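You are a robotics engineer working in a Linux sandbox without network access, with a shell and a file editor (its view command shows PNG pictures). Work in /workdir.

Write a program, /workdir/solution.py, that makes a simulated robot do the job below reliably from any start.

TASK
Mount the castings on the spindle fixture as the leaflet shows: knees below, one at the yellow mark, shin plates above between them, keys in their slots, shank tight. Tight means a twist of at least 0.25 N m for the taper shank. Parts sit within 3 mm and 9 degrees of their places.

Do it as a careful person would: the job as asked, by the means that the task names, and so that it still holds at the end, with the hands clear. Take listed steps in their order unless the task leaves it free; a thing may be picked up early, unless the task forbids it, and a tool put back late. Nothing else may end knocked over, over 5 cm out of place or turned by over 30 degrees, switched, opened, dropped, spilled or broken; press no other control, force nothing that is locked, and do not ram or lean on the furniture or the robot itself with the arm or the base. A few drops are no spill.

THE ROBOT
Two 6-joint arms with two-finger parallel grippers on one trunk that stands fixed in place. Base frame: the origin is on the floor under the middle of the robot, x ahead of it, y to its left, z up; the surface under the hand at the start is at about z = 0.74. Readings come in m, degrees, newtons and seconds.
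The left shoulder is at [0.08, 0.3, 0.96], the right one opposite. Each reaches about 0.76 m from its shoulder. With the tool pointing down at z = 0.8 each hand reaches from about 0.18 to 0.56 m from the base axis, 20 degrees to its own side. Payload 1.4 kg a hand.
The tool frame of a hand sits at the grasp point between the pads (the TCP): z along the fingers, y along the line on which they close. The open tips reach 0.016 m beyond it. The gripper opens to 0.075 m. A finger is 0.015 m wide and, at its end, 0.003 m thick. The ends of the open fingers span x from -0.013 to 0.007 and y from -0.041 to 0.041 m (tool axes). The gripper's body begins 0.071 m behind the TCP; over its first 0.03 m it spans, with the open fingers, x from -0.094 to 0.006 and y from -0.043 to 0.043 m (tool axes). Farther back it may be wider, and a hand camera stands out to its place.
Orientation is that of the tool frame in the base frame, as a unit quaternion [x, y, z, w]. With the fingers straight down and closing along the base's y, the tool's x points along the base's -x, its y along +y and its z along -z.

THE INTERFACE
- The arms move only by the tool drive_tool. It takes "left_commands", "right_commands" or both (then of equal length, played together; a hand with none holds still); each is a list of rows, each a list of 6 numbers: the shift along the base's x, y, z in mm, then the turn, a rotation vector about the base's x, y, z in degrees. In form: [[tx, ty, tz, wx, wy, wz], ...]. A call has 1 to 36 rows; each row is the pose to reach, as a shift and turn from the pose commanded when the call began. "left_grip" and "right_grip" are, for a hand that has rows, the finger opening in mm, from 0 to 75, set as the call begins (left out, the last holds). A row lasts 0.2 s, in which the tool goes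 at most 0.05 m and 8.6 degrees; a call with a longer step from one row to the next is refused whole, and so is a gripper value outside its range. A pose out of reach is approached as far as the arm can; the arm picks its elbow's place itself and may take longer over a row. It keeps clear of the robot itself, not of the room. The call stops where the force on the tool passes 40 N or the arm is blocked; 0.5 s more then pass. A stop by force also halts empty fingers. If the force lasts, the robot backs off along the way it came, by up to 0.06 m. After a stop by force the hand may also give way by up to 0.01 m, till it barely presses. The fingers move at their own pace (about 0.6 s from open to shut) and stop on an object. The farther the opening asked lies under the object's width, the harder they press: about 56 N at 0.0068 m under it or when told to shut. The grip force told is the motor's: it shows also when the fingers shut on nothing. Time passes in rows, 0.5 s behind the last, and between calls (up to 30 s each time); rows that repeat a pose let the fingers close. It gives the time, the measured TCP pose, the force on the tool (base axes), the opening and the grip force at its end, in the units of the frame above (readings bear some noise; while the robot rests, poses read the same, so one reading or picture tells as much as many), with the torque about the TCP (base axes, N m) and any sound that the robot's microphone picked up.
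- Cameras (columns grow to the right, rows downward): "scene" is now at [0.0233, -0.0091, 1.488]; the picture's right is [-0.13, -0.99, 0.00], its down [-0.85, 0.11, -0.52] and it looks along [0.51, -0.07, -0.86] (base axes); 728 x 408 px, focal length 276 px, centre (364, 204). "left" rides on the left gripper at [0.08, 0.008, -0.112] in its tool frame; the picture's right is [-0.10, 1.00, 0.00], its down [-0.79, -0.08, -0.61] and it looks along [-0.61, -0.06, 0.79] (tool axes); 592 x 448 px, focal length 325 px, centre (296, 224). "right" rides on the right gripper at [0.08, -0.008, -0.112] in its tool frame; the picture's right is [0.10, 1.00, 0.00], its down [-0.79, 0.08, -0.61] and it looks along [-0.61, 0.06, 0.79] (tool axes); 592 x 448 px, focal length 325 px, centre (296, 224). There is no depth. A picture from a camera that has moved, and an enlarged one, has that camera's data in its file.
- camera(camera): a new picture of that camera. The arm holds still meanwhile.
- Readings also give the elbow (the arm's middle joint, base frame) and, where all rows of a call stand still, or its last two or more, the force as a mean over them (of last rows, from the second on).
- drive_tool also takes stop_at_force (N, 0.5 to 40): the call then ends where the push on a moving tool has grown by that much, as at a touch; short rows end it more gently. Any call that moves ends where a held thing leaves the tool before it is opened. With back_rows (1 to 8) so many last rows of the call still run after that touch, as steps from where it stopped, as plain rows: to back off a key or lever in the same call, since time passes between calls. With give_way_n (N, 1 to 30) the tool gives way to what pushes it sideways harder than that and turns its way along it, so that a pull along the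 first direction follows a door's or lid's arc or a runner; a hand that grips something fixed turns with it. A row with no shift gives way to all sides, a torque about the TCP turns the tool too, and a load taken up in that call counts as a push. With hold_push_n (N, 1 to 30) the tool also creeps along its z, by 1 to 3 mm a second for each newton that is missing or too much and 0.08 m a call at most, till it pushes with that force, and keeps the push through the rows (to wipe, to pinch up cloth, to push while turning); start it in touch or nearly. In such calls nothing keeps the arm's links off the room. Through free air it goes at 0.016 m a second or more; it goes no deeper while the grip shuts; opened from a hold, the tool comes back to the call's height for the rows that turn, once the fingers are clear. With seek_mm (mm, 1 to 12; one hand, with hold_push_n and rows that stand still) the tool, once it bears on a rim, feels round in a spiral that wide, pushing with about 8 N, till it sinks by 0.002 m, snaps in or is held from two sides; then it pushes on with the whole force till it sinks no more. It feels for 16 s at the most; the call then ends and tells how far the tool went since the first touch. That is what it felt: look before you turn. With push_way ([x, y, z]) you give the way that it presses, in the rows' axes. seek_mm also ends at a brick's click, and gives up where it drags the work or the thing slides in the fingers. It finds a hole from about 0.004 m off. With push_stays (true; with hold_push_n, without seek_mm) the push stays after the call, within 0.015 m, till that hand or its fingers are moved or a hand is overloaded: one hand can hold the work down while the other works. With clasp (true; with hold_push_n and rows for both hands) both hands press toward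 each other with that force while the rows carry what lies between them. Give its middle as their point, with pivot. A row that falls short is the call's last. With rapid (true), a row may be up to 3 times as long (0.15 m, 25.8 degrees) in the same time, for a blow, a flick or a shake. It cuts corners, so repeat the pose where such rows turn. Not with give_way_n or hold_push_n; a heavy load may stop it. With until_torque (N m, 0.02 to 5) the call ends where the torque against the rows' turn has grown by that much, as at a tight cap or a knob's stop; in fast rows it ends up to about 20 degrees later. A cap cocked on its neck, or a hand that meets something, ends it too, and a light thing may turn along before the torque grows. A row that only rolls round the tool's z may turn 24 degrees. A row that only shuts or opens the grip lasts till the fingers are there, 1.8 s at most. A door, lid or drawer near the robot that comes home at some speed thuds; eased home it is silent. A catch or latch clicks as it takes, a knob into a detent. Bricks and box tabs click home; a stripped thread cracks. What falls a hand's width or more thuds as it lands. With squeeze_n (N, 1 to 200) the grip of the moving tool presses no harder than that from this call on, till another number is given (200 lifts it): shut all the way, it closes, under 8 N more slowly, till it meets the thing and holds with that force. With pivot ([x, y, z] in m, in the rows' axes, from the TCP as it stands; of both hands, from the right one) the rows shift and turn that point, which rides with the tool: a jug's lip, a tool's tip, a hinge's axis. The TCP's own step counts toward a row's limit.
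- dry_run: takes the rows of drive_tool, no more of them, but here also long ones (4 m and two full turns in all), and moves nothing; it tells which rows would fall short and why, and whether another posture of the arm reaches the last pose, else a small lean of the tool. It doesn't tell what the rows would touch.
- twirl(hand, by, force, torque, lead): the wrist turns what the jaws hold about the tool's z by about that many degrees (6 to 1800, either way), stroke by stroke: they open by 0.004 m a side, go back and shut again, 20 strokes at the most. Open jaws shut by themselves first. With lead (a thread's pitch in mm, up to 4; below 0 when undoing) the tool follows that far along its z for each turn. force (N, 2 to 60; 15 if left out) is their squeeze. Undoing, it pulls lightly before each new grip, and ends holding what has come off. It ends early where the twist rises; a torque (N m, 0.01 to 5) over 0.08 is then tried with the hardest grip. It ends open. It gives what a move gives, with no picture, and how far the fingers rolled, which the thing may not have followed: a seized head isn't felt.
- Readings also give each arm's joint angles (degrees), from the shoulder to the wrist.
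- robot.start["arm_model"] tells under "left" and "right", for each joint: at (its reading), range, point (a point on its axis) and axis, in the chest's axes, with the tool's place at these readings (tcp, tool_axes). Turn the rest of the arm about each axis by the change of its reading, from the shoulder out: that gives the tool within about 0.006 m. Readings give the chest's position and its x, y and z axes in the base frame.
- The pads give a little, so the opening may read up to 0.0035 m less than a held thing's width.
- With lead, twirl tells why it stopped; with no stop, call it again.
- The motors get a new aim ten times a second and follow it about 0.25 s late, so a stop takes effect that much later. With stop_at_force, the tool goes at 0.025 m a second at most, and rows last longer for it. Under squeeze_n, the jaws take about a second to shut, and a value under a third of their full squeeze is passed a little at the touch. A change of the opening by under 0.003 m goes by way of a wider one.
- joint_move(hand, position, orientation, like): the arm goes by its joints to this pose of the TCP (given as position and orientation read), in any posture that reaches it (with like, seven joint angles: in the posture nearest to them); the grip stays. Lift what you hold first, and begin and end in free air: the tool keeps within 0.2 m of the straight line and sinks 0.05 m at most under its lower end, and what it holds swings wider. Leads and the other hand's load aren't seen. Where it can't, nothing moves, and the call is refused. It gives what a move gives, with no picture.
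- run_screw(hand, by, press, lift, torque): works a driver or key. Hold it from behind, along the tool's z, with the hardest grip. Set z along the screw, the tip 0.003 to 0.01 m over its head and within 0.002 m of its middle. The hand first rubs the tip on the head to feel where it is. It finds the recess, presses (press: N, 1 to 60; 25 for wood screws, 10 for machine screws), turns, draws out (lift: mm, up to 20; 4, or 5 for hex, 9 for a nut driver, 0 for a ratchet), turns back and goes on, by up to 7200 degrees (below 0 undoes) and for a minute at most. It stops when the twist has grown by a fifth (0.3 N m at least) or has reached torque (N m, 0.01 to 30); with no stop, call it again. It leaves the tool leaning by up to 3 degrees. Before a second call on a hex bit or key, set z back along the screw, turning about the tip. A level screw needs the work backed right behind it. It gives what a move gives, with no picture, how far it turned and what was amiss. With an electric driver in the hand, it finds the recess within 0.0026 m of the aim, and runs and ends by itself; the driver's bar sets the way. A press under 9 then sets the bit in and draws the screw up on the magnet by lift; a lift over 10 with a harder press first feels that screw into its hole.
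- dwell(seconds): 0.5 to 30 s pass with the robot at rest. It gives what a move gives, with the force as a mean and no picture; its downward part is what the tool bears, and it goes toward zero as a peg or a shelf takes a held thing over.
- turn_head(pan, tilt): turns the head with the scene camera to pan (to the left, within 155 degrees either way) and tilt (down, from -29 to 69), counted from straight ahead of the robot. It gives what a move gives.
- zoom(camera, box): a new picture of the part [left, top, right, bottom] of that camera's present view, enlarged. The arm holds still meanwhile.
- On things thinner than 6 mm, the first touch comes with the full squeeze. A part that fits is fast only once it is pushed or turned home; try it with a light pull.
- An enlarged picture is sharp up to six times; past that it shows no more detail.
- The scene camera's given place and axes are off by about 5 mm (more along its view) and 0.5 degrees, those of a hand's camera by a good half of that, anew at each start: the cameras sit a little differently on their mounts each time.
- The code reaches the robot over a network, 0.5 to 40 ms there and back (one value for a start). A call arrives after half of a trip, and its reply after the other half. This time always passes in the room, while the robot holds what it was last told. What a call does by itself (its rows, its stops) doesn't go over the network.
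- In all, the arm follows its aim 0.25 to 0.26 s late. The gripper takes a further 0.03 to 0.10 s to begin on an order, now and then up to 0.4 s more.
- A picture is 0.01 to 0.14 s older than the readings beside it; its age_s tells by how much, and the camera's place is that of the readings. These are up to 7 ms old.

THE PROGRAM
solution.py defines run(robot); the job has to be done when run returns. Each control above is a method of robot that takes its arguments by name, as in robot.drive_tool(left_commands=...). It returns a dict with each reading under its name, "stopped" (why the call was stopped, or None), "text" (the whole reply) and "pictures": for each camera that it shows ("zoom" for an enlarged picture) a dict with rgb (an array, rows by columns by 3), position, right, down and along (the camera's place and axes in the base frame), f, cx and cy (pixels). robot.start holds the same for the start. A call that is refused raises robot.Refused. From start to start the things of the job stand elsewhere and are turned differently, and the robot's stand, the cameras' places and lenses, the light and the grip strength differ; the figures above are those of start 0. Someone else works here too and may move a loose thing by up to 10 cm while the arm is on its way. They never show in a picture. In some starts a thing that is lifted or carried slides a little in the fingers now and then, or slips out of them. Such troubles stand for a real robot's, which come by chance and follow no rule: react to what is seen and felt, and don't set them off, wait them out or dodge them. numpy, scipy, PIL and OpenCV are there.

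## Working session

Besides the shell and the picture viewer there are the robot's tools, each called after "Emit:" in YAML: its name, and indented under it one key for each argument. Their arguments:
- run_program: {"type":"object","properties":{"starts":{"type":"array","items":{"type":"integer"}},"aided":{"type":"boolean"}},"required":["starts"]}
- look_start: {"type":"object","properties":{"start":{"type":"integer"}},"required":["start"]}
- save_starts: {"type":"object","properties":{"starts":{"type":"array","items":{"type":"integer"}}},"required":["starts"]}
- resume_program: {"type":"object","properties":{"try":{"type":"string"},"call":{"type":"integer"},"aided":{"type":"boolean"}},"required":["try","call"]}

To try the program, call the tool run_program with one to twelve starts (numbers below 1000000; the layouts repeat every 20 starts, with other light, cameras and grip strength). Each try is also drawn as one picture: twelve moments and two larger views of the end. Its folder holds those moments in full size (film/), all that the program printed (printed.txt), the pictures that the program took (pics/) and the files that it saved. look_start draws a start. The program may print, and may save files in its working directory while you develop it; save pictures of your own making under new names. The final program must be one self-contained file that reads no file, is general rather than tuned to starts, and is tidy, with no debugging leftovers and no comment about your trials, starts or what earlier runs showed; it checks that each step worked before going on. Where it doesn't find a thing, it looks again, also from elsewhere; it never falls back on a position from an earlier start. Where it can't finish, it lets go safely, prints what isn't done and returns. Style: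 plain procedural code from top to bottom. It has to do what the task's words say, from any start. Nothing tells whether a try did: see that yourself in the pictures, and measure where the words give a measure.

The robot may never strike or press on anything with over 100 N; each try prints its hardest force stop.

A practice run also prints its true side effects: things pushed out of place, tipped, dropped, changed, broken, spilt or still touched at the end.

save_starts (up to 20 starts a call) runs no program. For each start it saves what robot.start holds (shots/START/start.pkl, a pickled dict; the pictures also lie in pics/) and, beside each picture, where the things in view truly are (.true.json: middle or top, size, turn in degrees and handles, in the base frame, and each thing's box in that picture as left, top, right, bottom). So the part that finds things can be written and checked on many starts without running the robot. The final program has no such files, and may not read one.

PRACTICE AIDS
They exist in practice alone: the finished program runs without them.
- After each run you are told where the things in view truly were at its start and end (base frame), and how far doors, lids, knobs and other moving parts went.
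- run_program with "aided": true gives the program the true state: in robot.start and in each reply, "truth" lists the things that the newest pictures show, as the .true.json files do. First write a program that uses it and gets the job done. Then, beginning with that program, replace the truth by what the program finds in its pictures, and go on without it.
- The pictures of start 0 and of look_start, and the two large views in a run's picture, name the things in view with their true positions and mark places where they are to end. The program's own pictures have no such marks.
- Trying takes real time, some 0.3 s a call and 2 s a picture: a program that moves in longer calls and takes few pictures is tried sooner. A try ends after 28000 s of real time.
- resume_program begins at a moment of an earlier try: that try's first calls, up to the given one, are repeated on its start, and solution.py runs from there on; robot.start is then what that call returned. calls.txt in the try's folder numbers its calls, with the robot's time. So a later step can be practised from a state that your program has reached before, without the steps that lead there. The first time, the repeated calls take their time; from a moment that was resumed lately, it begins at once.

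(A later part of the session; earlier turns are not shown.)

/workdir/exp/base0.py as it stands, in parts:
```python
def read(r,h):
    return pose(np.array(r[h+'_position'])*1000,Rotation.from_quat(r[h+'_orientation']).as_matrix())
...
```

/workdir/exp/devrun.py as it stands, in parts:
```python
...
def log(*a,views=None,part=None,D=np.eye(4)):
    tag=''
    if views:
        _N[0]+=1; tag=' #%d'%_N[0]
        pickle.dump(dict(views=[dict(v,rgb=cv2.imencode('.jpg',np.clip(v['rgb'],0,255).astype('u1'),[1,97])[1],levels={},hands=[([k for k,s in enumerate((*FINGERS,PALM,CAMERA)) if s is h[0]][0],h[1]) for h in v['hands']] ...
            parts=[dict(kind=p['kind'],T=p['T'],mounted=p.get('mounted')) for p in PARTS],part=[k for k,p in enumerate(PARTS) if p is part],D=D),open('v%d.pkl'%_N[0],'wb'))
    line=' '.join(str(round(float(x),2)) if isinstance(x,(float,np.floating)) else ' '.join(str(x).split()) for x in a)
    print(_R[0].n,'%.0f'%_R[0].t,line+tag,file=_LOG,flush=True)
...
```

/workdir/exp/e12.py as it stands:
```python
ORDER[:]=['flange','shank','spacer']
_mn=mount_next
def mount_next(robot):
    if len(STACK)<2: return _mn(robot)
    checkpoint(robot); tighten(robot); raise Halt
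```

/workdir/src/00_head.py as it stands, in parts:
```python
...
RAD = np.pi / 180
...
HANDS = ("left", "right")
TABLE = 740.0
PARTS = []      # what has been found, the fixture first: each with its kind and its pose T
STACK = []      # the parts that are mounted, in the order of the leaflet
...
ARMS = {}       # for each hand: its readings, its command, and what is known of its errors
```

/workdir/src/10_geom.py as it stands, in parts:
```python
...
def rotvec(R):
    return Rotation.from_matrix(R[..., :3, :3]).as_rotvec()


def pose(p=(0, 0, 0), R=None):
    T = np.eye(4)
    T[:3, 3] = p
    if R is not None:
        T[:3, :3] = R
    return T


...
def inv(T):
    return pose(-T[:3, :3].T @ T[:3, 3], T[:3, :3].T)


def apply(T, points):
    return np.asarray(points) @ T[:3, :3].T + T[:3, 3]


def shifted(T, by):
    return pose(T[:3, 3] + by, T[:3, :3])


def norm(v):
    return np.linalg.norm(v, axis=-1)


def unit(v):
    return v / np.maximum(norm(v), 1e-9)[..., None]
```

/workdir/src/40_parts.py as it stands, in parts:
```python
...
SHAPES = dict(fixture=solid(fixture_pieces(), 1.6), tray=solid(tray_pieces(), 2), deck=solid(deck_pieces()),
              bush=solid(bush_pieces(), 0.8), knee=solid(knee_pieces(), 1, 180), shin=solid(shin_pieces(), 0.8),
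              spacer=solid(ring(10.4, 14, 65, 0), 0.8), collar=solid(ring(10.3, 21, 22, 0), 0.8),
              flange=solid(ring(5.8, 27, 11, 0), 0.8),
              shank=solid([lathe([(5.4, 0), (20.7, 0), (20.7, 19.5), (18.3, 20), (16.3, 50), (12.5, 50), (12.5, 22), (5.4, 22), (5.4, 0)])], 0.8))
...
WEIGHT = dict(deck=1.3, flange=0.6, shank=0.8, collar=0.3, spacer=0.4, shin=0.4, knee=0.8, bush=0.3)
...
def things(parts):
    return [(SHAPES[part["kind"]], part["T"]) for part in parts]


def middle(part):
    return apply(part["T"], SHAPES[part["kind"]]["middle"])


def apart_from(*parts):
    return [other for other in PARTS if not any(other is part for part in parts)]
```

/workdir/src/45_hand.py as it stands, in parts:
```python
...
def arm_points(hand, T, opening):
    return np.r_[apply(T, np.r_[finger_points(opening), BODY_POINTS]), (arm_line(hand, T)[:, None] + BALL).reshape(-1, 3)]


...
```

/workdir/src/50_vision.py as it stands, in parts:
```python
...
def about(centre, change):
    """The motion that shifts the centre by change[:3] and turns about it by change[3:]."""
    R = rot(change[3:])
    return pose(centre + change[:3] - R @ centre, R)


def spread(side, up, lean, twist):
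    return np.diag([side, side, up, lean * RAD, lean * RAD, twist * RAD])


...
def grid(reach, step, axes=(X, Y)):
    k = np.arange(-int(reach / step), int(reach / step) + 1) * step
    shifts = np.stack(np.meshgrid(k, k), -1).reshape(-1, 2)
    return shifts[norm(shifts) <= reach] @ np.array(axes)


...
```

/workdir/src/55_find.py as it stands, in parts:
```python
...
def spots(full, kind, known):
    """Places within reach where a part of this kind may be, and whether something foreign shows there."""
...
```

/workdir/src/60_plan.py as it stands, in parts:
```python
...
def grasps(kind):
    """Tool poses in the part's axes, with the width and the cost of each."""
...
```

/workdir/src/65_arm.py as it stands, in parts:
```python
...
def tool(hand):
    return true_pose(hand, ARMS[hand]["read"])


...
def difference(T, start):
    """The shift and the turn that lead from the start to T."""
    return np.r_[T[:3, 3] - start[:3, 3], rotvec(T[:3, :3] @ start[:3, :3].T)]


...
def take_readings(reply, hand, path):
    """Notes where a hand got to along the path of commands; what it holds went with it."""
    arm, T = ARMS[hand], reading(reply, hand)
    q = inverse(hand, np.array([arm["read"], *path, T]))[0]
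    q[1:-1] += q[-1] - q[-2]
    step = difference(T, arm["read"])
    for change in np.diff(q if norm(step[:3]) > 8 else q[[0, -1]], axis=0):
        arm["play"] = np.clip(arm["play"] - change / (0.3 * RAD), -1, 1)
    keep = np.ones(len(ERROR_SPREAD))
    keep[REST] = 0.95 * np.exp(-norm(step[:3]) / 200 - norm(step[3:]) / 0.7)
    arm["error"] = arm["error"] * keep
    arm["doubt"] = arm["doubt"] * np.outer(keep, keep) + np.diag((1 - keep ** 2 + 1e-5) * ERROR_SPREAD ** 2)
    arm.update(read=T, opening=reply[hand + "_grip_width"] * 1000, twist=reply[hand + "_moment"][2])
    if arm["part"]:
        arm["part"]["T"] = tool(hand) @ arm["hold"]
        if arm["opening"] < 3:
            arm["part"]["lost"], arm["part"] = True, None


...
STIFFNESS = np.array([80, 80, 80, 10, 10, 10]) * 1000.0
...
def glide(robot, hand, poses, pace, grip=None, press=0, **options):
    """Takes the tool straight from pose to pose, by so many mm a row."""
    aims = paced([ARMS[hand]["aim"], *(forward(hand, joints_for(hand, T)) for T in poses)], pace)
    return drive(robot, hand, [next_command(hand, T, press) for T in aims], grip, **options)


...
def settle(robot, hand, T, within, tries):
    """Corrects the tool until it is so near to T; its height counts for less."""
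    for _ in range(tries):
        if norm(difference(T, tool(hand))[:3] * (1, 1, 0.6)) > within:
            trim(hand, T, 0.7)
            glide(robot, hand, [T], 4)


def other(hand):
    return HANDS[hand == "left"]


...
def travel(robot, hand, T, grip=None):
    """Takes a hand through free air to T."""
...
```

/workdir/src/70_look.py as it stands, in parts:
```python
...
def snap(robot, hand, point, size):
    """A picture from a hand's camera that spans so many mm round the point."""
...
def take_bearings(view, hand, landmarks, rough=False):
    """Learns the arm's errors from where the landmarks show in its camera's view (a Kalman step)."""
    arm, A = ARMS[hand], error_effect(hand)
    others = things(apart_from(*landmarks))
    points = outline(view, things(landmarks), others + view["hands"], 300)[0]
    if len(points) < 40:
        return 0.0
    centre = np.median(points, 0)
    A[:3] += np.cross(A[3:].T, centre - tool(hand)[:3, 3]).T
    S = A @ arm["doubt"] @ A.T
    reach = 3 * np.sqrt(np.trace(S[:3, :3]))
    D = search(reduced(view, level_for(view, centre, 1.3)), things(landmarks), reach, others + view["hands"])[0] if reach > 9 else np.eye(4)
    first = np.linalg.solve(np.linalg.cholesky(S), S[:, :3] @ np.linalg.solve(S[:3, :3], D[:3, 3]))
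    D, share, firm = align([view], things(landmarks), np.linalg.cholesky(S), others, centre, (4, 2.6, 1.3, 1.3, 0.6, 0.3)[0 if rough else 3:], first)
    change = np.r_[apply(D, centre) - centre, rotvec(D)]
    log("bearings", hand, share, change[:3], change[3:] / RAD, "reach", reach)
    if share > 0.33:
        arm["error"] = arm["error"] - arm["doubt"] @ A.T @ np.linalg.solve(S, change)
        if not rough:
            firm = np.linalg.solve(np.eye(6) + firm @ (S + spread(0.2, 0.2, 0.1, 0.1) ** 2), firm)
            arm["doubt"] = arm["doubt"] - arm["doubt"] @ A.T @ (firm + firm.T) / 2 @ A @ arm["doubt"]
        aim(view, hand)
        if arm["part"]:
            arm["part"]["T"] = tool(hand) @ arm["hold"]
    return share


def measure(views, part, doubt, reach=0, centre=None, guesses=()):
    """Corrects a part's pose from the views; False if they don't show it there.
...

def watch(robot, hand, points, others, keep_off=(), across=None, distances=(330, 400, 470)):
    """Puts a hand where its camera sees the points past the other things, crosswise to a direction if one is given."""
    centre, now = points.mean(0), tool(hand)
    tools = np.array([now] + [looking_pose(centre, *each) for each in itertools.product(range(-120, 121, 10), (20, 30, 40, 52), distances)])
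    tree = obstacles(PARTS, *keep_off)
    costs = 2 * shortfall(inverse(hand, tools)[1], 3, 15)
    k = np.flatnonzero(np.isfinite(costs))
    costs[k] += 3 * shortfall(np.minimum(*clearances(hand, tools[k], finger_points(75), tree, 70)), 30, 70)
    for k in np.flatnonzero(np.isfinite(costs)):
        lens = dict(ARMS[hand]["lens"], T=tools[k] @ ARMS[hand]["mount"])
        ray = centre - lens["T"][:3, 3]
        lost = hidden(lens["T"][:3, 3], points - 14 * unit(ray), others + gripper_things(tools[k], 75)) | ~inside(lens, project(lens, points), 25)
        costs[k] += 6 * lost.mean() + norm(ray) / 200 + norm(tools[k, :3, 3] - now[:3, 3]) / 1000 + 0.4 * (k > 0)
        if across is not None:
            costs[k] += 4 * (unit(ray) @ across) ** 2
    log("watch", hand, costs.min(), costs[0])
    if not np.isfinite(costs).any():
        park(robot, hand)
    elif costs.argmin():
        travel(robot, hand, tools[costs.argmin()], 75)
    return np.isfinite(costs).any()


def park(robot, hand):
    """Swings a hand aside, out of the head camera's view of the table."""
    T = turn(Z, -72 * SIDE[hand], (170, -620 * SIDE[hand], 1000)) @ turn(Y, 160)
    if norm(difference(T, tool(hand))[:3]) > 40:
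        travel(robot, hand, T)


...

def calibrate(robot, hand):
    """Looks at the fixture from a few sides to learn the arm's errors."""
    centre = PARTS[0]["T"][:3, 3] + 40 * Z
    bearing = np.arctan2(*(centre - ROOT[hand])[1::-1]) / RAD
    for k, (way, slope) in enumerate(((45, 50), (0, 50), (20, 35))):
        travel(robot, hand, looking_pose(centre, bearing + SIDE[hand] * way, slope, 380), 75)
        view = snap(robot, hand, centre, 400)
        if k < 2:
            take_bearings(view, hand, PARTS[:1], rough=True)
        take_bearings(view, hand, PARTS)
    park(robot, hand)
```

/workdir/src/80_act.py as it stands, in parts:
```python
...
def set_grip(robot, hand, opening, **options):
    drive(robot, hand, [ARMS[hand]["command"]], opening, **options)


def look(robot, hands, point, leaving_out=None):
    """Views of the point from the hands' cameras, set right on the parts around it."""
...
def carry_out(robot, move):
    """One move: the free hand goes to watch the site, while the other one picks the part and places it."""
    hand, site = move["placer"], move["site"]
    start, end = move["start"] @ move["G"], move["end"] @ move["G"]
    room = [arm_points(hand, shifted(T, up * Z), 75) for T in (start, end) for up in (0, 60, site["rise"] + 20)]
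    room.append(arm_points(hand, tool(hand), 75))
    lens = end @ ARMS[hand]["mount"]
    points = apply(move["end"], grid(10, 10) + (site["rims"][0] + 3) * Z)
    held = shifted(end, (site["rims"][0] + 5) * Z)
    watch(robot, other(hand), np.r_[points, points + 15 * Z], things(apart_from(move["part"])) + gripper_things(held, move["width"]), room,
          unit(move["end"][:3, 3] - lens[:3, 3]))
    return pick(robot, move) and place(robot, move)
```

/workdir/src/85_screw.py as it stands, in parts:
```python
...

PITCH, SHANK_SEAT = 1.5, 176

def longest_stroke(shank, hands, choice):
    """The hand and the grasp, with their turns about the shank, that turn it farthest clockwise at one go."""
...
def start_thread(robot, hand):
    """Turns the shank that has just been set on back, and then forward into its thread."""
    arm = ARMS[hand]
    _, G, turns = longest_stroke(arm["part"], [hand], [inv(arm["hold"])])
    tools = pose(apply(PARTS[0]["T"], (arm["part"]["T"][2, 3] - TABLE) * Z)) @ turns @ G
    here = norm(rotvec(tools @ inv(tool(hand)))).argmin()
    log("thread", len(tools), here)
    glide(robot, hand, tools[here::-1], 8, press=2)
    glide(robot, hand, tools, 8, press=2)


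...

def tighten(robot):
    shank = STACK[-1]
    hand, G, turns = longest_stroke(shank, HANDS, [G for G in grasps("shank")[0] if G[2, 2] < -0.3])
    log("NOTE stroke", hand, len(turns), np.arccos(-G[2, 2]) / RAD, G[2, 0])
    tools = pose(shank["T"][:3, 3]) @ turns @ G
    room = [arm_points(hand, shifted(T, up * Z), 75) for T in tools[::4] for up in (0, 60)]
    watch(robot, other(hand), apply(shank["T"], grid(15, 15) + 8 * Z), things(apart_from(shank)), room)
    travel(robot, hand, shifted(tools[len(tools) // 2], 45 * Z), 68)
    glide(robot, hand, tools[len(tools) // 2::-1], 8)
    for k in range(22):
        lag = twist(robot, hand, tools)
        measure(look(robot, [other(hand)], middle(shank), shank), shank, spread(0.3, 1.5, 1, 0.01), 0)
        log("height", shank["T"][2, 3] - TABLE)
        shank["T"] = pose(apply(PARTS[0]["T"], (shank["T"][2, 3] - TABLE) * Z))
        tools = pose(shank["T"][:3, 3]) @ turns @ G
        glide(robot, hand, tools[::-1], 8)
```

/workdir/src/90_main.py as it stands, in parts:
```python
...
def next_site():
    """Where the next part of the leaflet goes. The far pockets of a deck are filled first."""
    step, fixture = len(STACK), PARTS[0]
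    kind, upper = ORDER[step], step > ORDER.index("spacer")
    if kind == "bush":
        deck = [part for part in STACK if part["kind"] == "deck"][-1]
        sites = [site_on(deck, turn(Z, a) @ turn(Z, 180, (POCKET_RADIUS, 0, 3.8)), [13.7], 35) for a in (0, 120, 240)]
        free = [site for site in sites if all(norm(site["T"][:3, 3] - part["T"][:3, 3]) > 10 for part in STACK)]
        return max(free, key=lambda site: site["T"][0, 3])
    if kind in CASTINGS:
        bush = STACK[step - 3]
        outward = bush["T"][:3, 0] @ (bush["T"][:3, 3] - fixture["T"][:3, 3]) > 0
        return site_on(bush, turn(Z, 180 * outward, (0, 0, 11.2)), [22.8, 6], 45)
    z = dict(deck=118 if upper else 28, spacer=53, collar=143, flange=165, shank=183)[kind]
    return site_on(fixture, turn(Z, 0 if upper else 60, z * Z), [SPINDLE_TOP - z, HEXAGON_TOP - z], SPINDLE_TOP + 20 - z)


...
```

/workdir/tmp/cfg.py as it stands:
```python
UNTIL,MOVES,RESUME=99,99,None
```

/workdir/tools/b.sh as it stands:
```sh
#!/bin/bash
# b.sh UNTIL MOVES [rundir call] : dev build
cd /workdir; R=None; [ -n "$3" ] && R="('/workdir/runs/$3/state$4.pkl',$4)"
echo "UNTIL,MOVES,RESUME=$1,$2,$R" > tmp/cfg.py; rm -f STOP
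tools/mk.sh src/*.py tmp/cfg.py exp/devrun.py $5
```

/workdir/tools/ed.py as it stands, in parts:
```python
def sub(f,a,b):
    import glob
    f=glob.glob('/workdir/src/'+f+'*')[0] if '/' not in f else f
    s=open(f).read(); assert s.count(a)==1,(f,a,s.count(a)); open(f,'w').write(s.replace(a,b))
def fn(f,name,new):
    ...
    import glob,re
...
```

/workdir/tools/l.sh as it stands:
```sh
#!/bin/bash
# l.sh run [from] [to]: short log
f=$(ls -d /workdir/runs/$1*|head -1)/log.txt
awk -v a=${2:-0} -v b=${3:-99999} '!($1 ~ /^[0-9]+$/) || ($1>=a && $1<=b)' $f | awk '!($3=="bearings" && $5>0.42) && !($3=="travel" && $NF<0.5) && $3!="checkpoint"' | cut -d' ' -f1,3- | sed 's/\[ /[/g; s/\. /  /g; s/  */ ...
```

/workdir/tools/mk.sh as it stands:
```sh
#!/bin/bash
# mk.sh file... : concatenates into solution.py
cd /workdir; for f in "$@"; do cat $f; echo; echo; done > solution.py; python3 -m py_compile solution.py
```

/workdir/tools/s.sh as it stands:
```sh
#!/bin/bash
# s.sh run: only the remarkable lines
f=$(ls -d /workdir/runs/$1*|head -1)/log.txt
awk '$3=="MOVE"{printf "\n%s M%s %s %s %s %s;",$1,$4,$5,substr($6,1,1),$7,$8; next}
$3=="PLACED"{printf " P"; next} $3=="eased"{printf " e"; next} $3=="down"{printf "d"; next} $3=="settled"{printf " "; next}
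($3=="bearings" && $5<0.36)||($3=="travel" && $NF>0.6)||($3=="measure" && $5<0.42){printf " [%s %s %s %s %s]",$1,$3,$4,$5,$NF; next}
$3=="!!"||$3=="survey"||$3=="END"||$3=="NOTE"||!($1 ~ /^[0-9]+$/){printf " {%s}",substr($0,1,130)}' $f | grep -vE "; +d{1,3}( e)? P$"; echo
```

```bash
cd /workdir
cat > tmp/t.py <<'EOF'
exec(open('/workdir/tools/ed.py').read())
sub('90','shank=183)','shank=184.8)')
fn('85','twist','''
def twist(robot, hand, tools, pace, press):
    """One stroke on the shank. True if the shank withstood the tightening torque."""
    settle(robot, hand, tools[0], 2.5, 2)
    set_grip(robot, hand, 0)
    log("grip", ARMS[hand]["opening"], difference(tool(hand), tools[0]) / (1, 1, 1, RAD, RAD, RAD))
    glide(robot, hand, tools, pace, press=press, until_torque=TIGHT)
    withstood = "torque" in ARMS[hand]["stopped"] and ARMS[hand]["opening"] > 30
    log("stroke", ARMS[hand]["opening"], difference(tool(hand), tools[-1]) / (1, 1, 1, RAD, RAD, RAD), robot.last[hand + "_moment"], robot.last[hand + "_contact_force"])
    glide(robot, hand, [tool(hand)], 8, 68)
    return withstood
''')
fn('85','tighten','''
def tighten(robot):
    """Screws the shank down stroke by stroke, watched by the other hand, until it is at its seat and twice withstands the torque."""
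    shank, firm = STACK[-1], 0
    hand, G, turns = longest_stroke(shank, HANDS, [G for G in grasps("shank")[0] if G[2, 2] < -0.3])
    log("NOTE stroke", hand, len(turns), np.arccos(-G[2, 2]) / RAD, G[2, 0])
    tools, heights = pose(shank["T"][:3, 3]) @ turns @ G, [shank["T"][2, 3] - TABLE]
    room = [arm_points(hand, shifted(T, up * Z), 75) for T in tools[::4] for up in (0, 60)]
    watch(robot, other(hand), apply(shank["T"], grid(15, 15) + 8 * Z), things(apart_from(shank)), room)
    travel(robot, hand, shifted(tools[len(tools) // 2], 45 * Z), 68)
    while firm < 2 and len(heights) < 40:
        glide(robot, hand, tools[nearest(tools, tool(hand))::-1], 8)
        withstood = twist(robot, hand, tools[:8] if firm else tools, 0.5 if firm else 8, 3 * (heights[-1] > heights[0] - 1))
        measure(look(robot, [other(hand)], middle(shank), shank), shank, spread(0.3, 1.5, 1, 0.01))
        heights.append(shank["T"][2, 3] - TABLE)
        log("height", heights[-1])
        shank["T"] = pose(apply(PARTS[0]["T"], heights[-1] * Z))
        tools = shank["T"] @ turns @ G
        firm = firm + 1 if withstood and heights[-1] < SHANK_SEAT + 2.5 else 0
    glide(robot, hand, [shifted(tool(hand), 45 * Z)], 10)
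    return firm == 2
''')
sub('85','PITCH, SHANK_SEAT = 1.5, 176','SHANK_SEAT, TIGHT = 176, 0.5')
sub('85','''    here = norm(rotvec(tools @ inv(tool(hand)))).argmin()
    log("thread", len(tools), here)
    glide(robot, hand, tools[here::-1], 8, press=2)
''','''    glide(robot, hand, tools[nearest(tools, tool(hand))::-1], 8, press=2)
''')
fn('10','nearest','''
def nearest(poses, T):
    """Which of the poses is turned most like T."""
    return norm(rotvec(poses @ inv(T))).argmin()
''')
sub('65','''    if arm["part"]:
        force = (WEIGHT[arm["part"]["kind"]] - press) * Z
        lever = T[:3, :3] @ apply(arm["hold"], SHAPES[arm["part"]["kind"]]["middle"] * Z)
        q = q + np.r_[force, np.cross(lever, force)] @ J / STIFFNESS
''','''    force, lever = -press * Z, np.zeros(3)
    if arm["part"]:
        force = force + WEIGHT[arm["part"]["kind"]] * Z
        lever = T[:3, :3] @ apply(arm["hold"], SHAPES[arm["part"]["kind"]]["middle"] * Z)
    q = q + np.r_[force, np.cross(lever, force)] @ J / STIFFNESS
''')
sub('65','twist=reply[hand + "_moment"][2]','stopped=reply["stopped"] or ""')
EOF
python tmp/t.py; tools/b.sh 99 99 "" "" exp/e12.py
```

```text
(no output)
```

Emit:
run_program:
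  starts: [24,26]
  aided: true

```text
start 24: the program ran to its end; ended at 308 s after 147 calls; force stops 0; side effects: none; picture: runs/021_start24/film.png
truly, at the start (base frame, m): star deck middle [0.561, -0.109, 0.752], turned 113.0 degrees; socket bush middle [0.338, 0.226, 0.757], turned 147.0 degrees; small knee casting middle [0.578, 0.501, 0.781], turned -103.0 degrees; socket bush middle [0.44, 0.251, 0.757], turned 64.0 degrees; socket bush middle [0.382, 0.057, 0.757], turned -53.0 degrees; small knee casting middle [0.566, 0.331, 0.781], turned -87.0 degrees; star deck middle [0.6, -0.381, 0.752], turned 38.0 degrees; socket bush middle [0.334, 0.357, 0.757], turned -37.0 degrees; small shin plate middle [0.498, 0.507, 0.77], turned -103.0 degrees; socket bush middle [0.315, 0.161, 0.757], turned -54.0 degrees; small shin plate middle [0.492, 0.422, 0.77], turned -95.0 degrees; socket bush middle [0.541, 0.249, 0.757], turned 48.0 degrees; small shin plate middle [0.486, 0.337, 0.77], turned -87.0 degrees; spacer tube middle [0.62, 0.184, 0.772], turned -144.0 degrees; collar middle [0.384, -0.208, 0.751], turned 81.0 degrees; rack flange middle [0.366, -0.318, 0.745], turned -103.0 degrees
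truly, at the end (base frame, m): star deck middle [0.561, -0.109, 0.752], turned 113.0 degrees; socket bush middle [0.338, 0.226, 0.757], turned 147.0 degrees; small knee casting middle [0.578, 0.501, 0.781], turned -103.0 degrees; socket bush middle [0.44, 0.251, 0.757], turned 64.0 degrees; small knee casting middle [0.572, 0.416, 0.781], turned -95.0 degrees; socket bush middle [0.382, 0.057, 0.757], turned -53.0 degrees; small knee casting middle [0.566, 0.331, 0.781], turned -87.0 degrees; socket bush middle [0.334, 0.357, 0.757], turned -37.0 degrees; small shin plate middle [0.498, 0.507, 0.77], turned -103.0 degrees; socket bush middle [0.315, 0.161, 0.757], turned -54.0 degrees; small shin plate middle [0.492, 0.422, 0.77], turned -95.0 degrees; socket bush middle [0.541, 0.249, 0.757], turned 48.0 degrees; small shin plate middle [0.486, 0.337, 0.77], turned -87.0 degrees; spacer tube middle [0.62, 0.184, 0.772], turned -144.0 degrees; collar middle [0.384, -0.208, 0.751], turned 81.0 degrees; rack flange middle [0.499, 0.1, 0.909], turned -25.0 degrees
stack 2

start 26: the program ran to its end; ended at 335 s after 151 calls; force stops 0; side effects: none; picture: runs/021_start26/film.png
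truly, at the start (base frame, m): star deck middle [0.603, -0.284, 0.752], turned -119.0 degrees; socket bush middle [0.373, 0.331, 0.757], turned -179.0 degrees; small knee casting middle [0.577, 0.357, 0.781], turned -92.0 degrees; socket bush middle [0.569, 0.049, 0.757], turned -103.0 degrees; small knee casting middle [0.588, 0.273, 0.781], turned -84.0 degrees; socket bush middle [0.368, 0.179, 0.757], turned -107.0 degrees; small knee casting middle [0.598, 0.188, 0.781], turned -76.0 degrees; star deck middle [0.502, -0.536, 0.752], turned 33.0 degrees; socket bush middle [0.419, 0.282, 0.757], turned 130.0 degrees; small shin plate middle [0.498, 0.348, 0.77], turned -92.0 degrees; socket bush middle [0.3, 0.089, 0.757], turned 159.0 degrees; small shin plate middle [0.508, 0.263, 0.77], turned -84.0 degrees; socket bush middle [0.311, 0.037, 0.757], turned 177.0 degrees; small shin plate middle [0.518, 0.178, 0.77], turned -76.0 degrees; spacer tube middle [0.464, -0.305, 0.772], turned -174.0 degrees; collar middle [0.356, -0.422, 0.751], turned -173.0 degrees
truly, at the end (base frame, m): star deck middle [0.603, -0.284, 0.752], turned -119.0 degrees; socket bush middle [0.373, 0.331, 0.757], turned -179.0 degrees; small knee casting middle [0.577, 0.357, 0.781], turned -92.0 degrees; socket bush middle [0.569, 0.049, 0.757], turned -103.0 degrees; small knee casting middle [0.588, 0.273, 0.781], turned -84.0 degrees; socket bush middle [0.368, 0.179, 0.757], turned -107.0 degrees; small knee casting middle [0.598, 0.188, 0.781], turned -76.0 degrees; star deck middle [0.502, -0.536, 0.752], turned 33.0 degrees; socket bush middle [0.419, 0.282, 0.757], turned 130.0 degrees; small shin plate middle [0.498, 0.348, 0.77], turned -92.0 degrees; socket bush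 middle [0.3, 0.089, 0.757], turned 159.0 degrees; small shin plate middle [0.508, 0.263, 0.77], turned -84.0 degrees; socket bush middle [0.311, 0.037, 0.757], turned 177.0 degrees; small shin plate middle [0.518, 0.178, 0.77], turned -76.0 degrees; spacer tube middle [0.464, -0.305, 0.772], turned -174.0 degrees; collar middle [0.356, -0.422, 0.751], turned -173.0 degrees
stack 2
```

```bash
cd /workdir && for s in 24 26; do tools/s.sh 021_start$s | cut -c1-400;  tools/l.sh 021_start$s 30 | cut -c1-170 | grep -v -E "measure shank|grip" | tail -11; done
```

```text
 {9 8 survey [] #1}
23 M0 flange r goal 0.31; dd ed P
47 M1 shank r goal 0.0; dd P {67 115 NOTE stroke left 31 40.0 -0.64} {139 297 !! drive_tool stopped in row 20 (left hand): the torque grew by the amount asked; the commande []} {144 305 !! drive_tool stopped in row 5 (left hand): the torque grew by the amount asked; the commanded []} {147 308 END 2 real 421.26 cpu 17.58}

129 stroke 38.7 [-0.3 -1.6 -0.4 -0.3 0.1 -0.3] [-0.15, -0.28, 0.12] [-7.9, 0.3, -0.7]
131 height 177.63
134 stroke 38.3 [-0.6 -1.4 0.2 -0.3 0 0.3] [-0.1, 0.01, 0.02] [-5.3, 0.8, -0.6]
136 height 177.01
139 !! drive_tool stopped in row 20 (left hand): the torque grew by the amount asked; the commande []
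139 stroke 38.3 [-3.1 -2.2 0.2 0.1 0.4 20.1] [0.1, 0.33, -0.3] [6.3, -0.7, 2.8]
141 height 176.6
144 !! drive_tool stopped in row 5 (left hand): the torque grew by the amount asked; the commanded []
144 stroke 38.4 [0.2 1.8 0.2 -0.5 0.4 24.3] [-0.12, -0.2, -0.16] [-3.4, 4.3, -2.5]
146 height 176.69
147 END 2 real 421.26 cpu 17.58
 {9 9 survey [('knee', 1), ('bush', 1)] #1}
23 M0 flange r goal 0.0; dd edd P
46 M1 shank l goal 0.0; d e P {68 140 NOTE stroke right 29 45.0 -0.71} {143 322 !! drive_tool stopped in row 18 (right hand): the torque grew by the amount asked; the command []} {148 332 !! drive_tool stopped in row 10 (right hand): the torque grew by the amount asked; the command []} {151 335 END 2 real 452.84 cpu 34.85}

133 stroke 39.5 [4 -3.4 0.9 0.3 -0.7 -1 ] [0.13, -0.04, -0.06] [2.6, 1.2, 0.1]
135 height 177.04
138 stroke 38.2 [3.7 -3.1 -1.1 -0 -0.5 -0.5] [0.14, -0.32, 0.09] [-7.8, -11.8, -2.3]
140 height 176.21
143 !! drive_tool stopped in row 18 (right hand): the torque grew by the amount asked; the command []
143 stroke 39.3 [2.5 -5.1 1.3 -0.1 -0.1 25.2] [-0.12, -0.02, -0.17] [2.2, 4.1, 1.2]
145 height 176.11
148 !! drive_tool stopped in row 10 (right hand): the torque grew by the amount asked; the command []
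148 stroke 38.6 [1.4 5.5 -0 0.6 -1.5 14.9] [0.13, -0.19, -0.03] [-5.5, -2.0, -2.1]
150 height 176.04
151 END 2 real 452.84 cpu 34.85
```

```bash
cd /workdir && cat > tmp/t.py <<'EOF'
exec(open('/workdir/tools/ed.py').read())
sub('85','''    glide(robot, hand, [tool(hand)], 8, 68)
''','''    if withstood:
        glide(robot, hand, [about(PARTS[0]["T"][:3, 3], np.r_[0, 0, 0, 0, 0, -6 * RAD]) @ tool(hand)], 0.3)
        log("NOTE wound", robot.last[hand + "_moment"])
    set_grip(robot, hand, 68)
''')
sub('85','True if the shank withstood the tightening torque."""','''True if it withstood the tightening torque.

    The hand then lets go while it still twists forward, so that it can\'t spring back and loosen the shank."""''')
sub('70','def calibrate(','''def close_views(robot, spot):
    """Views of a spot on the table from three sides, by the nearer hand."""
    hand, views, sides = HANDS[int(spot[1] < 0)], [], []
    for _ in range(3):
        watch(robot, hand, grid(25, 25) + spot, things(PARTS), (), sides, (260, 320, 400))
        take_bearings(snap(robot, hand, spot, 450), hand, PARTS)
        views.append(snap(robot, hand, spot, 170))
        sides.append(unit(spot - views[-1]["T"][:3, 3]))
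    return views


def calibrate(''')
sub('70','across=None, distances','sides=(), distances')
sub('70','crosswise to a direction if one is given','and not along the given directions')
sub('70','''        if across is not None:
            costs[k] += 4 * (unit(ray) @ across) ** 2
''','''        costs[k] += max([4 * (unit(ray) @ side) ** (2 * len(sides) ** 2) for side in sides], default=0)
''')
sub('80','''          unit(move["end"][:3, 3] - lens[:3, 3]))''','''          [unit(move["end"][:3, 3] - lens[:3, 3])])''')
EOF
python tmp/t.py; cat > exp/e13.py <<'EOF'
_sv=survey; _V=[]
def survey(robot,view=None):
    _V.append(_sv(robot,view)); return _V[-1]
def mount_next(robot):
    S=spots(_V[-1],'knee',PARTS); log('NOTE',[(s.round().tolist()[:2],int(f)) for s,f in S][:12])
    for spot in [s for s,f in S if not f][:2]:
        log('NOTE spot',spot,views=close_views(robot,spot))
        for h in HANDS: park(robot,h)
    raise Halt
EOF
tools/b.sh 99 99 "" "" exp/e13.py; cat tmp/fallen.py | head -30
```

```text
exec(open('/workdir/tools/dev.py').read())
from multiprocessing import Pool
sh=SHAPES['knee']; sh['sharp']=sh['sharp']&(np.hypot(*sh['points'][:,:2].T)<0)
def f(n):
    v=mosaic(n); v['T'],known=pickle.load(open(f'tmp/lay{n[1]}.pkl','rb')); known=[p for p in known if p['kind']!='knee' or p['score']>.48]
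    out=str(n)+' '.join('%.2f'%align([v],things([p]),spread(1,1,1,1),things([q for q in known if q is not p]),scales=(.7,.7))[1] for p in known if p['kind']=='knee')
    pl=[s for s,fo in spots(v,'knee',known) if not fo]; t=time.time()
    U=matches(v,'knee',pl,known,False); M=matches(v,'knee',pl[:2],known,True)
    M2=[p for p in M if norm(rotvec(p['T']@inv(M[0]['T'])))>.5]
    out+=' %d %.0fs up'%(len(pl),time.time()-t)+desc(U[0])+' fallen'+desc(M[0])+desc(M2[0])
    v['rgb']=v['rgb'].clip(0,255).astype('u1')
    return out,draw(v,things(M[:1]),things(known),crop=1.6,size=330)
R=Pool(2).map(f,[(9,0),(9,2),(9,5),(10,13),(10,15),(10,16),(9,10)])
for o,i in R: print(o)
sheet([i for o,i in R],4)
```

Emit:
run_program:
  starts: [0,2,7,13,15,16,26]
  aided: true

```text
start 0: the program ran to its end; ended at 92 s after 43 calls; force stops 0; side effects: none; picture: runs/022_start0/film.png
truly, at the start (base frame, m): star deck middle [0.568, -0.209, 0.752], turned -88.0 degrees; socket bush middle [0.307, -0.024, 0.757], turned -69.0 degrees; small knee casting middle [0.55, 0.271, 0.78], turned -33.0 degrees; socket bush middle [0.606, 0.016, 0.757], turned 54.0 degrees; small knee casting middle [0.592, 0.23, 0.781], turned -89.0 degrees; socket bush middle [0.393, -0.11, 0.757], turned 143.0 degrees; small knee casting middle [0.592, 0.144, 0.781], turned -83.0 degrees; star deck middle [0.624, -0.462, 0.752], turned 99.0 degrees; socket bush middle [0.434, 0.271, 0.757], turned -43.0 degrees; small shin plate middle [0.511, 0.314, 0.77], turned -99.0 degrees; socket bush middle [0.48, 0.055, 0.757], turned 52.0 degrees; small shin plate middle [0.511, 0.229, 0.77], turned -80.0 degrees; socket bush middle [0.395, -0.17, 0.757], turned 162.0 degrees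; small shin plate middle [0.512, 0.144, 0.77], turned -83.0 degrees; spacer tube middle [0.317, -0.126, 0.772], turned -148.0 degrees; collar middle [0.423, -0.252, 0.751], turned -154.0 degrees
truly, at the end (base frame, m): star deck middle [0.568, -0.209, 0.752], turned -88.0 degrees; socket bush middle [0.307, -0.024, 0.757], turned -69.0 degrees; small knee casting middle [0.55, 0.271, 0.78], turned -33.0 degrees; socket bush middle [0.606, 0.016, 0.757], turned 54.0 degrees; small knee casting middle [0.592, 0.23, 0.781], turned -89.0 degrees; socket bush middle [0.393, -0.11, 0.757], turned 143.0 degrees; small knee casting middle [0.592, 0.144, 0.781], turned -83.0 degrees; star deck middle [0.624, -0.462, 0.752], turned 99.0 degrees; socket bush middle [0.434, 0.271, 0.757], turned -43.0 degrees; small shin plate middle [0.511, 0.314, 0.77], turned -99.0 degrees; socket bush middle [0.48, 0.055, 0.757], turned 52.0 degrees; small shin plate middle [0.511, 0.229, 0.77], turned -80.0 degrees; socket bush middle [0.395, -0.17, 0.757], turned 162.0 degrees; small shin plate middle [0.512, 0.144, 0.77], turned -83.0 degrees; spacer tube middle [0.317, -0.126, 0.772], turned -148.0 degrees; collar middle [0.423, -0.252, 0.751], turned -154.0 degrees
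stack 0

start 2: the program ran to its end; ended at 89 s after 43 calls; force stops 0; side effects: none; picture: runs/022_start2/film.png
truly, at the start (base frame, m): star deck middle [0.547, -0.297, 0.752], turned -31.0 degrees; socket bush middle [0.471, 0.176, 0.757], turned -132.0 degrees; small knee casting middle [0.637, 0.265, 0.781], turned -99.0 degrees; socket bush middle [0.364, -0.012, 0.757], turned 127.0 degrees; small knee casting middle [0.599, 0.193, 0.77], turned -69.0 degrees; socket bush middle [0.383, -0.22, 0.757], turned 99.0 degrees; small knee casting middle [0.637, 0.095, 0.781], turned -83.0 degrees; star deck middle [0.555, -0.504, 0.752], turned 3.0 degrees; socket bush middle [0.391, 0.198, 0.757], turned 155.0 degrees; small shin plate middle [0.557, 0.265, 0.77], turned -99.0 degrees; socket bush middle [0.759, 0.165, 0.757], turned -177.0 degrees; small shin plate middle [0.556, 0.179, 0.77], turned -80.0 degrees; socket bush middle [0.406, 0.255, 0.757], turned 101.0 degrees; small shin plate middle [0.557, 0.095, 0.77], turned -83.0 degrees; spacer tube middle [0.376, -0.118, 0.772], turned -50.0 degrees; rack flange middle [0.387, -0.394, 0.745], turned -29.0 degrees
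truly, at the end (base frame, m): star deck middle [0.547, -0.297, 0.752], turned -31.0 degrees; socket bush middle [0.471, 0.176, 0.757], turned -132.0 degrees; small knee casting middle [0.637, 0.265, 0.781], turned -99.0 degrees; socket bush middle [0.364, -0.012, 0.757], turned 127.0 degrees; small knee casting middle [0.599, 0.193, 0.77], turned -69.0 degrees; socket bush middle [0.383, -0.22, 0.757], turned 99.0 degrees; small knee casting middle [0.637, 0.095, 0.781], turned -83.0 degrees; star deck middle [0.555, -0.504, 0.752], turned 3.0 degrees; socket bush middle [0.391, 0.198, 0.757], turned 155.0 degrees; small shin plate middle [0.557, 0.265, 0.77], turned -99.0 degrees; socket bush middle [0.759, 0.165, 0.757], turned -177.0 degrees; small shin plate middle [0.556, 0.179, 0.77], turned -80.0 degrees; socket bush middle [0.406, 0.255, 0.757], turned 101.0 degrees; small shin plate middle [0.557, 0.095, 0.77], turned -83.0 degrees; spacer tube middle [0.376, -0.118, 0.772], turned -50.0 degrees; collar middle [0.404, -0.6, 0.751], turned -84.0 degrees
stack 0

start 7: the program ran to its end; ended at 89 s after 43 calls; force stops 0; side effects: none; picture: runs/022_start7/film.png
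truly, at the start (base frame, m): star deck middle [0.651, -0.331, 0.752], turned -7.0 degrees; socket bush middle [0.357, 0.079, 0.757], turned -83.0 degrees; small knee casting middle [0.579, 0.268, 0.781], turned -95.0 degrees; socket bush middle [0.385, 0.162, 0.757], turned -157.0 degrees; small knee casting middle [0.585, 0.183, 0.781], turned -87.0 degrees; socket bush middle [0.435, -0.041, 0.757], turned -31.0 degrees; small knee casting middle [0.604, 0.108, 0.781], turned -38.0 degrees; star deck middle [0.622, -0.542, 0.752], turned -11.0 degrees; socket bush middle [0.416, 0.207, 0.757], turned -31.0 degrees; small shin plate middle [0.499, 0.263, 0.77], turned -95.0 degrees; socket bush middle [0.414, -0.142, 0.757], turned 176.0 degrees; small shin plate middle [0.505, 0.178, 0.77], turned -87.0 degrees; socket bush middle [0.38, -0.103, 0.757], turned -26.0 degrees; small shin plate middle [0.526, 0.073, 0.77], turned 95.0 degrees; spacer tube middle [0.499, -0.045, 0.772], turned 24.0 degrees; collar middle [0.472, -0.521, 0.751], turned -20.0 degrees
truly, at the end (base frame, m): star deck middle [0.651, -0.331, 0.752], turned -7.0 degrees; socket bush middle [0.357, 0.079, 0.757], turned -83.0 degrees; small knee casting middle [0.579, 0.268, 0.781], turned -95.0 degrees; socket bush middle [0.385, 0.162, 0.757], turned -157.0 degrees; small knee casting middle [0.585, 0.183, 0.781], turned -87.0 degrees; socket bush middle [0.435, -0.041, 0.757], turned -31.0 degrees; small knee casting middle [0.604, 0.108, 0.781], turned -38.0 degrees; star deck middle [0.622, -0.542, 0.752], turned -11.0 degrees; socket bush middle [0.416, 0.207, 0.757], turned -31.0 degrees; small shin plate middle [0.499, 0.263, 0.77], turned -95.0 degrees; socket bush middle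 [0.414, -0.142, 0.757], turned 176.0 degrees; small shin plate middle [0.505, 0.178, 0.77], turned -87.0 degrees; socket bush middle [0.38, -0.103, 0.757], turned -26.0 degrees; small shin plate middle [0.526, 0.073, 0.77], turned 95.0 degrees; spacer tube middle [0.499, -0.045, 0.772], turned 24.0 degrees; collar middle [0.472, -0.521, 0.751], turned -20.0 degrees
stack 0

start 13: the program ran to its end; ended at 86 s after 43 calls; force stops 0; side effects: none; picture: runs/022_start13/film.png
truly, at the start (base frame, m): star deck middle [0.513, -0.16, 0.752], turned -109.0 degrees; socket bush middle [0.316, 0.141, 0.757], turned 10.0 degrees; small knee casting middle [0.583, 0.328, 0.78], turned 12.0 degrees; socket bush middle [0.402, 0.146, 0.757], turned 51.0 degrees; small knee casting middle [0.62, 0.273, 0.781], turned -76.0 degrees; socket bush middle [0.354, 0.026, 0.757], turned 0.0 degrees; small knee casting middle [0.614, 0.188, 0.781], turned -87.0 degrees; star deck middle [0.583, -0.485, 0.752], turned 70.0 degrees; socket bush middle [0.315, 0.202, 0.757], turned -117.0 degrees; small shin plate middle [0.547, 0.364, 0.77], turned -103.0 degrees; socket bush middle [0.539, 0.504, 0.757], turned -63.0 degrees; small shin plate middle [0.54, 0.279, 0.77], turned -95.0 degrees; socket bush middle [0.322, 0.403, 0.757], turned -123.0 degrees; small shin plate middle [0.534, 0.194, 0.77], turned -87.0 degrees; spacer tube middle [0.629, 0.027, 0.772], turned 49.0 degrees; collar middle [0.403, -0.344, 0.751], turned 9.0 degrees
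truly, at the end (base frame, m): star deck middle [0.513, -0.16, 0.752], turned -109.0 degrees; socket bush middle [0.316, 0.141, 0.757], turned 10.0 degrees; small knee casting middle [0.583, 0.328, 0.78], turned 12.0 degrees; socket bush middle [0.402, 0.146, 0.757], turned 51.0 degrees; small knee casting middle [0.62, 0.273, 0.781], turned -76.0 degrees; socket bush middle [0.354, 0.026, 0.757], turned 0.0 degrees; small knee casting middle [0.614, 0.188, 0.781], turned -87.0 degrees; star deck middle [0.583, -0.485, 0.752], turned 70.0 degrees; socket bush middle [0.315, 0.202, 0.757], turned -117.0 degrees; small shin plate middle [0.547, 0.364, 0.77], turned -103.0 degrees; socket bush middle [0.539, 0.504, 0.757], turned -63.0 degrees; small shin plate middle [0.54, 0.279, 0.77], turned -95.0 degrees; socket bush middle [0.322, 0.403, 0.757], turned -123.0 degrees; small shin plate middle [0.534, 0.194, 0.77], turned -87.0 degrees; spacer tube middle [0.629, 0.027, 0.772], turned 49.0 degrees; collar middle [0.403, -0.344, 0.751], turned 9.0 degrees
stack 0

start 15: the program ran to its end; ended at 87 s after 43 calls; force stops 0; side effects: none; picture: runs/022_start15/film.png
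truly, at the start (base frame, m): star deck middle [0.557, -0.183, 0.752], turned -143.0 degrees; socket bush middle [0.368, 0.171, 0.757], turned -1.0 degrees; small knee casting middle [0.594, 0.39, 0.781], turned -86.0 degrees; socket bush middle [0.327, 0.053, 0.757], turned 49.0 degrees; small knee casting middle [0.613, 0.307, 0.781], turned -78.0 degrees; socket bush middle [0.546, 0.127, 0.757], turned 93.0 degrees; small knee casting middle [0.765, 0.322, 0.759], turned 132.0 degrees; star deck middle [0.492, -0.466, 0.752], turned 42.0 degrees; socket bush middle [0.307, 0.208, 0.757], turned -76.0 degrees; small shin plate middle [0.516, 0.372, 0.77], turned -86.0 degrees; socket bush middle [0.431, 0.385, 0.757], turned 70.0 degrees; small shin plate middle [0.535, 0.289, 0.77], turned -78.0 degrees; socket bush middle [0.333, 0.258, 0.757], turned 6.0 degrees; small shin plate middle [0.554, 0.206, 0.77], turned -70.0 degrees; spacer tube middle [0.404, -0.132, 0.772], turned -113.0 degrees; collar middle [0.35, -0.066, 0.751], turned 76.0 degrees
truly, at the end (base frame, m): star deck middle [0.557, -0.183, 0.752], turned -143.0 degrees; socket bush middle [0.368, 0.171, 0.757], turned -1.0 degrees; small knee casting middle [0.594, 0.39, 0.781], turned -86.0 degrees; socket bush middle [0.327, 0.053, 0.757], turned 49.0 degrees; small knee casting middle [0.613, 0.307, 0.781], turned -78.0 degrees; socket bush middle [0.546, 0.127, 0.757], turned 93.0 degrees; small knee casting middle [0.765, 0.322, 0.759], turned 132.0 degrees; star deck middle [0.492, -0.466, 0.752], turned 42.0 degrees; socket bush middle [0.307, 0.208, 0.757], turned -76.0 degrees; small shin plate middle [0.516, 0.372, 0.77], turned -86.0 degrees; socket bush middle [0.431,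 0.385, 0.757], turned 70.0 degrees; small shin plate middle [0.535, 0.289, 0.77], turned -78.0 degrees; socket bush middle [0.333, 0.258, 0.757], turned 6.0 degrees; small shin plate middle [0.554, 0.206, 0.77], turned -70.0 degrees; spacer tube middle [0.404, -0.132, 0.772], turned -113.0 degrees; collar middle [0.35, -0.066, 0.751], turned 76.0 degrees
stack 0

start 16: the program ran to its end; ended at 92 s after 43 calls; force stops 0; side effects: none; picture: runs/022_start16/film.png
truly, at the start (base frame, m): star deck middle [0.536, -0.215, 0.752], turned -109.0 degrees; socket bush middle [0.747, 0.17, 0.757], turned 100.0 degrees; small knee casting middle [0.576, 0.292, 0.781], turned -97.0 degrees; socket bush middle [0.415, 0.246, 0.757], turned -137.0 degrees; small knee casting middle [0.579, 0.207, 0.781], turned -89.0 degrees; socket bush middle [0.371, 0.085, 0.757], turned 92.0 degrees; small knee casting middle [0.61, 0.081, 0.767], turned 171.0 degrees; star deck middle [0.58, -0.481, 0.752], turned -153.0 degrees; socket bush middle [0.425, 0.119, 0.757], turned 117.0 degrees; small shin plate middle [0.496, 0.289, 0.77], turned -97.0 degrees; socket bush middle [0.39, 0.036, 0.757], turned 6.0 degrees; small shin plate middle [0.498, 0.204, 0.77], turned -89.0 degrees; socket bush middle [0.373, 0.175, 0.757], turned -175.0 degrees; small shin plate middle [0.497, 0.095, 0.77], turned 39.0 degrees; spacer tube middle [0.381, -0.351, 0.772], turned 56.0 degrees; collar middle [0.343, -0.031, 0.751], turned 21.0 degrees
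truly, at the end (base frame, m): star deck middle [0.536, -0.215, 0.752], turned -109.0 degrees; socket bush middle [0.747, 0.17, 0.757], turned 100.0 degrees; small knee casting middle [0.576, 0.292, 0.781], turned -97.0 degrees; socket bush middle [0.415, 0.246, 0.757], turned -137.0 degrees; small knee casting middle [0.579, 0.207, 0.781], turned -89.0 degrees; socket bush middle [0.371, 0.085, 0.757], turned 92.0 degrees; small knee casting middle [0.61, 0.081, 0.767], turned 171.0 degrees; star deck middle [0.58, -0.481, 0.752], turned -153.0 degrees; socket bush middle [0.425, 0.119, 0.757], turned 117.0 degrees; small shin plate middle [0.496, 0.289, 0.77], turned -97.0 degrees; socket bush middle [0.39, 0.036, 0.757], turned 6.0 degrees; small shin plate middle [0.498, 0.204, 0.77], turned -89.0 degrees; socket bush middle [0.373, 0.175, 0.757], turned -175.0 degrees; small shin plate middle [0.497, 0.095, 0.77], turned 39.0 degrees; spacer tube middle [0.381, -0.351, 0.772], turned 56.0 degrees; collar middle [0.343, -0.031, 0.751], turned 21.0 degrees
stack 0

start 26: the program ran to its end; ended at 98 s after 43 calls; force stops 0; side effects: none; picture: runs/022_start26/film.png
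truly, at the start (base frame, m): star deck middle [0.603, -0.284, 0.752], turned -119.0 degrees; socket bush middle [0.373, 0.331, 0.757], turned -179.0 degrees; small knee casting middle [0.577, 0.357, 0.781], turned -92.0 degrees; socket bush middle [0.569, 0.049, 0.757], turned -103.0 degrees; small knee casting middle [0.588, 0.273, 0.781], turned -84.0 degrees; socket bush middle [0.368, 0.179, 0.757], turned -107.0 degrees; small knee casting middle [0.598, 0.188, 0.781], turned -76.0 degrees; star deck middle [0.502, -0.536, 0.752], turned 33.0 degrees; socket bush middle [0.419, 0.282, 0.757], turned 130.0 degrees; small shin plate middle [0.498, 0.348, 0.77], turned -92.0 degrees; socket bush middle [0.3, 0.089, 0.757], turned 159.0 degrees; small shin plate middle [0.508, 0.263, 0.77], turned -84.0 degrees; socket bush middle [0.311, 0.037, 0.757], turned 177.0 degrees; small shin plate middle [0.518, 0.178, 0.77], turned -76.0 degrees; spacer tube middle [0.464, -0.305, 0.772], turned -174.0 degrees; collar middle [0.356, -0.422, 0.751], turned -173.0 degrees
truly, at the end (base frame, m): star deck middle [0.603, -0.284, 0.752], turned -119.0 degrees; socket bush middle [0.373, 0.331, 0.757], turned -179.0 degrees; small knee casting middle [0.577, 0.357, 0.781], turned -92.0 degrees; socket bush middle [0.569, 0.049, 0.757], turned -103.0 degrees; small knee casting middle [0.588, 0.273, 0.781], turned -84.0 degrees; socket bush middle [0.368, 0.179, 0.757], turned -107.0 degrees; small knee casting middle [0.598, 0.188, 0.781], turned -76.0 degrees; star deck middle [0.502, -0.536, 0.752], turned 33.0 degrees; socket bush middle [0.419, 0.282, 0.757], turned 130.0 degrees; small shin plate middle [0.498, 0.348, 0.77], turned -92.0 degrees; socket bush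 middle [0.3, 0.089, 0.757], turned 159.0 degrees; small shin plate middle [0.508, 0.263, 0.77], turned -84.0 degrees; socket bush middle [0.311, 0.037, 0.757], turned 177.0 degrees; small shin plate middle [0.518, 0.178, 0.77], turned -76.0 degrees; spacer tube middle [0.464, -0.305, 0.772], turned -174.0 degrees; collar middle [0.356, -0.422, 0.751], turned -173.0 degrees
stack 0
```

```bash
cd /workdir && for d in runs/022*; do echo $d; grep -E "NOTE|survey|!!|END|Error" $d/log.txt | cut -d' ' -f3- | sed 's/\.0//g' | cut -c1-200; done
```

```text
runs/022_start0
survey [('knee', 1)] #1
NOTE [([237, -394], 1), ([237, 308], 1), ([239, -442], 1), ([674, 43], 1), ([706, -105], 1), ([736, -254], 1), ([683, -5], 1), ([725, -551], 1), ([733, -598], 1), ([765, -631], 1), ([773, -544], 1), (
NOTE spot [465.5 235.8 773. ] #2
NOTE spot [562.4 274.8 773. ] #3
END 0 real 120.6 cpu 24.73
runs/022_start13
survey [('knee', 2)] #1
NOTE [([237, -341], 1), ([238, 348], 1), ([247, -385], 1), ([253, 392], 1), ([698, 89], 1), ([741, -212], 1), ([720, -59], 1), ([707, 43], 1), ([609, 324], 0), ([773, -534], 1), ([740, -501], 1), ([50
NOTE spot [609.2 324.5 773. ] #2
NOTE spot [502.6 265.7 773. ] #3
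END 0 real 122.77 cpu 24.5
runs/022_start15
survey [('knee', 1)] #1
NOTE [([238, -343], 1), ([238, 370], 1), ([243, -389], 1), ([705, -183], 1), ([728, 305], 0), ([755, -193], 1), ([761, 123], 1), ([769, -442], 1), ([731, -26], 1), ([778, -20], 1), ([748, 75], 1), ([2
NOTE spot [727.8 304.8 773. ] #2
NOTE spot [488.4 287.6 773. ] #3
END 0 real 114.34 cpu 22.57
runs/022_start16
survey [('knee', 1)] #1
NOTE [([238, 319], 1), ([236, -371], 1), ([246, -416], 1), ([594, 85], 1), ([662, 43], 1), ([717, -269], 1), ([688, -110], 1), ([250, 363], 1), ([669, -6], 1), ([747, -560], 1), ([777, -469], 1), ([77
NOTE spot [461.9 204.8 773. ] #2
NOTE spot [412.4 -47.2 773. ] #3
END 0 real 125.61 cpu 23.97
runs/022_start2
survey [('knee', 1)] #1
NOTE [([269, 293], 1), ([263, -428], 1), ([285, -472], 1), ([293, 334], 1), ([709, 22], 1), ([742, -130], 1), ([719, -28], 1), ([236, -386], 1), ([774, -286], 1), ([777, -603], 1), ([513, 157], 0), ([
NOTE spot [512.9 157.3 773. ] #2
NOTE spot [608.9 195.9 773. ] #3
END 0 real 114.3 cpu 22.79
runs/022_start26
survey [('knee', 1), ('bush', 1)] #1
NOTE [([241, 326], 1), ([236, -366], 1), ([246, -411], 1), ([734, -52], 1), ([685, -70], 1), ([732, -516], 1), ([742, 103], 1), ([705, 197], 1), ([712, 245], 1), ([282, 85], 1), ([695, 88], 1), ([255,
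NOTE spot [469.7 265.5 773. ] #2
NOTE spot [412.9 -45.5 773. ] #3
END 0 real 136.51 cpu 30.76
runs/022_start7
survey [] #1
NOTE [([259, -427], 1), ([274, 283], 1), ([278, -475], 1), ([298, -518], 1), ([755, 141], 1), ([776, -167], 1), ([766, -11], 1), ([757, 91], 1), ([296, 324], 1), ([237, 250], 1), ([778, -614], 1), ([4
NOTE spot [462.1 188.6 773. ] #2
NOTE spot [ 458.7 -140.8 773. ] #3
END 0 real 112.75 cpu 20.84
```

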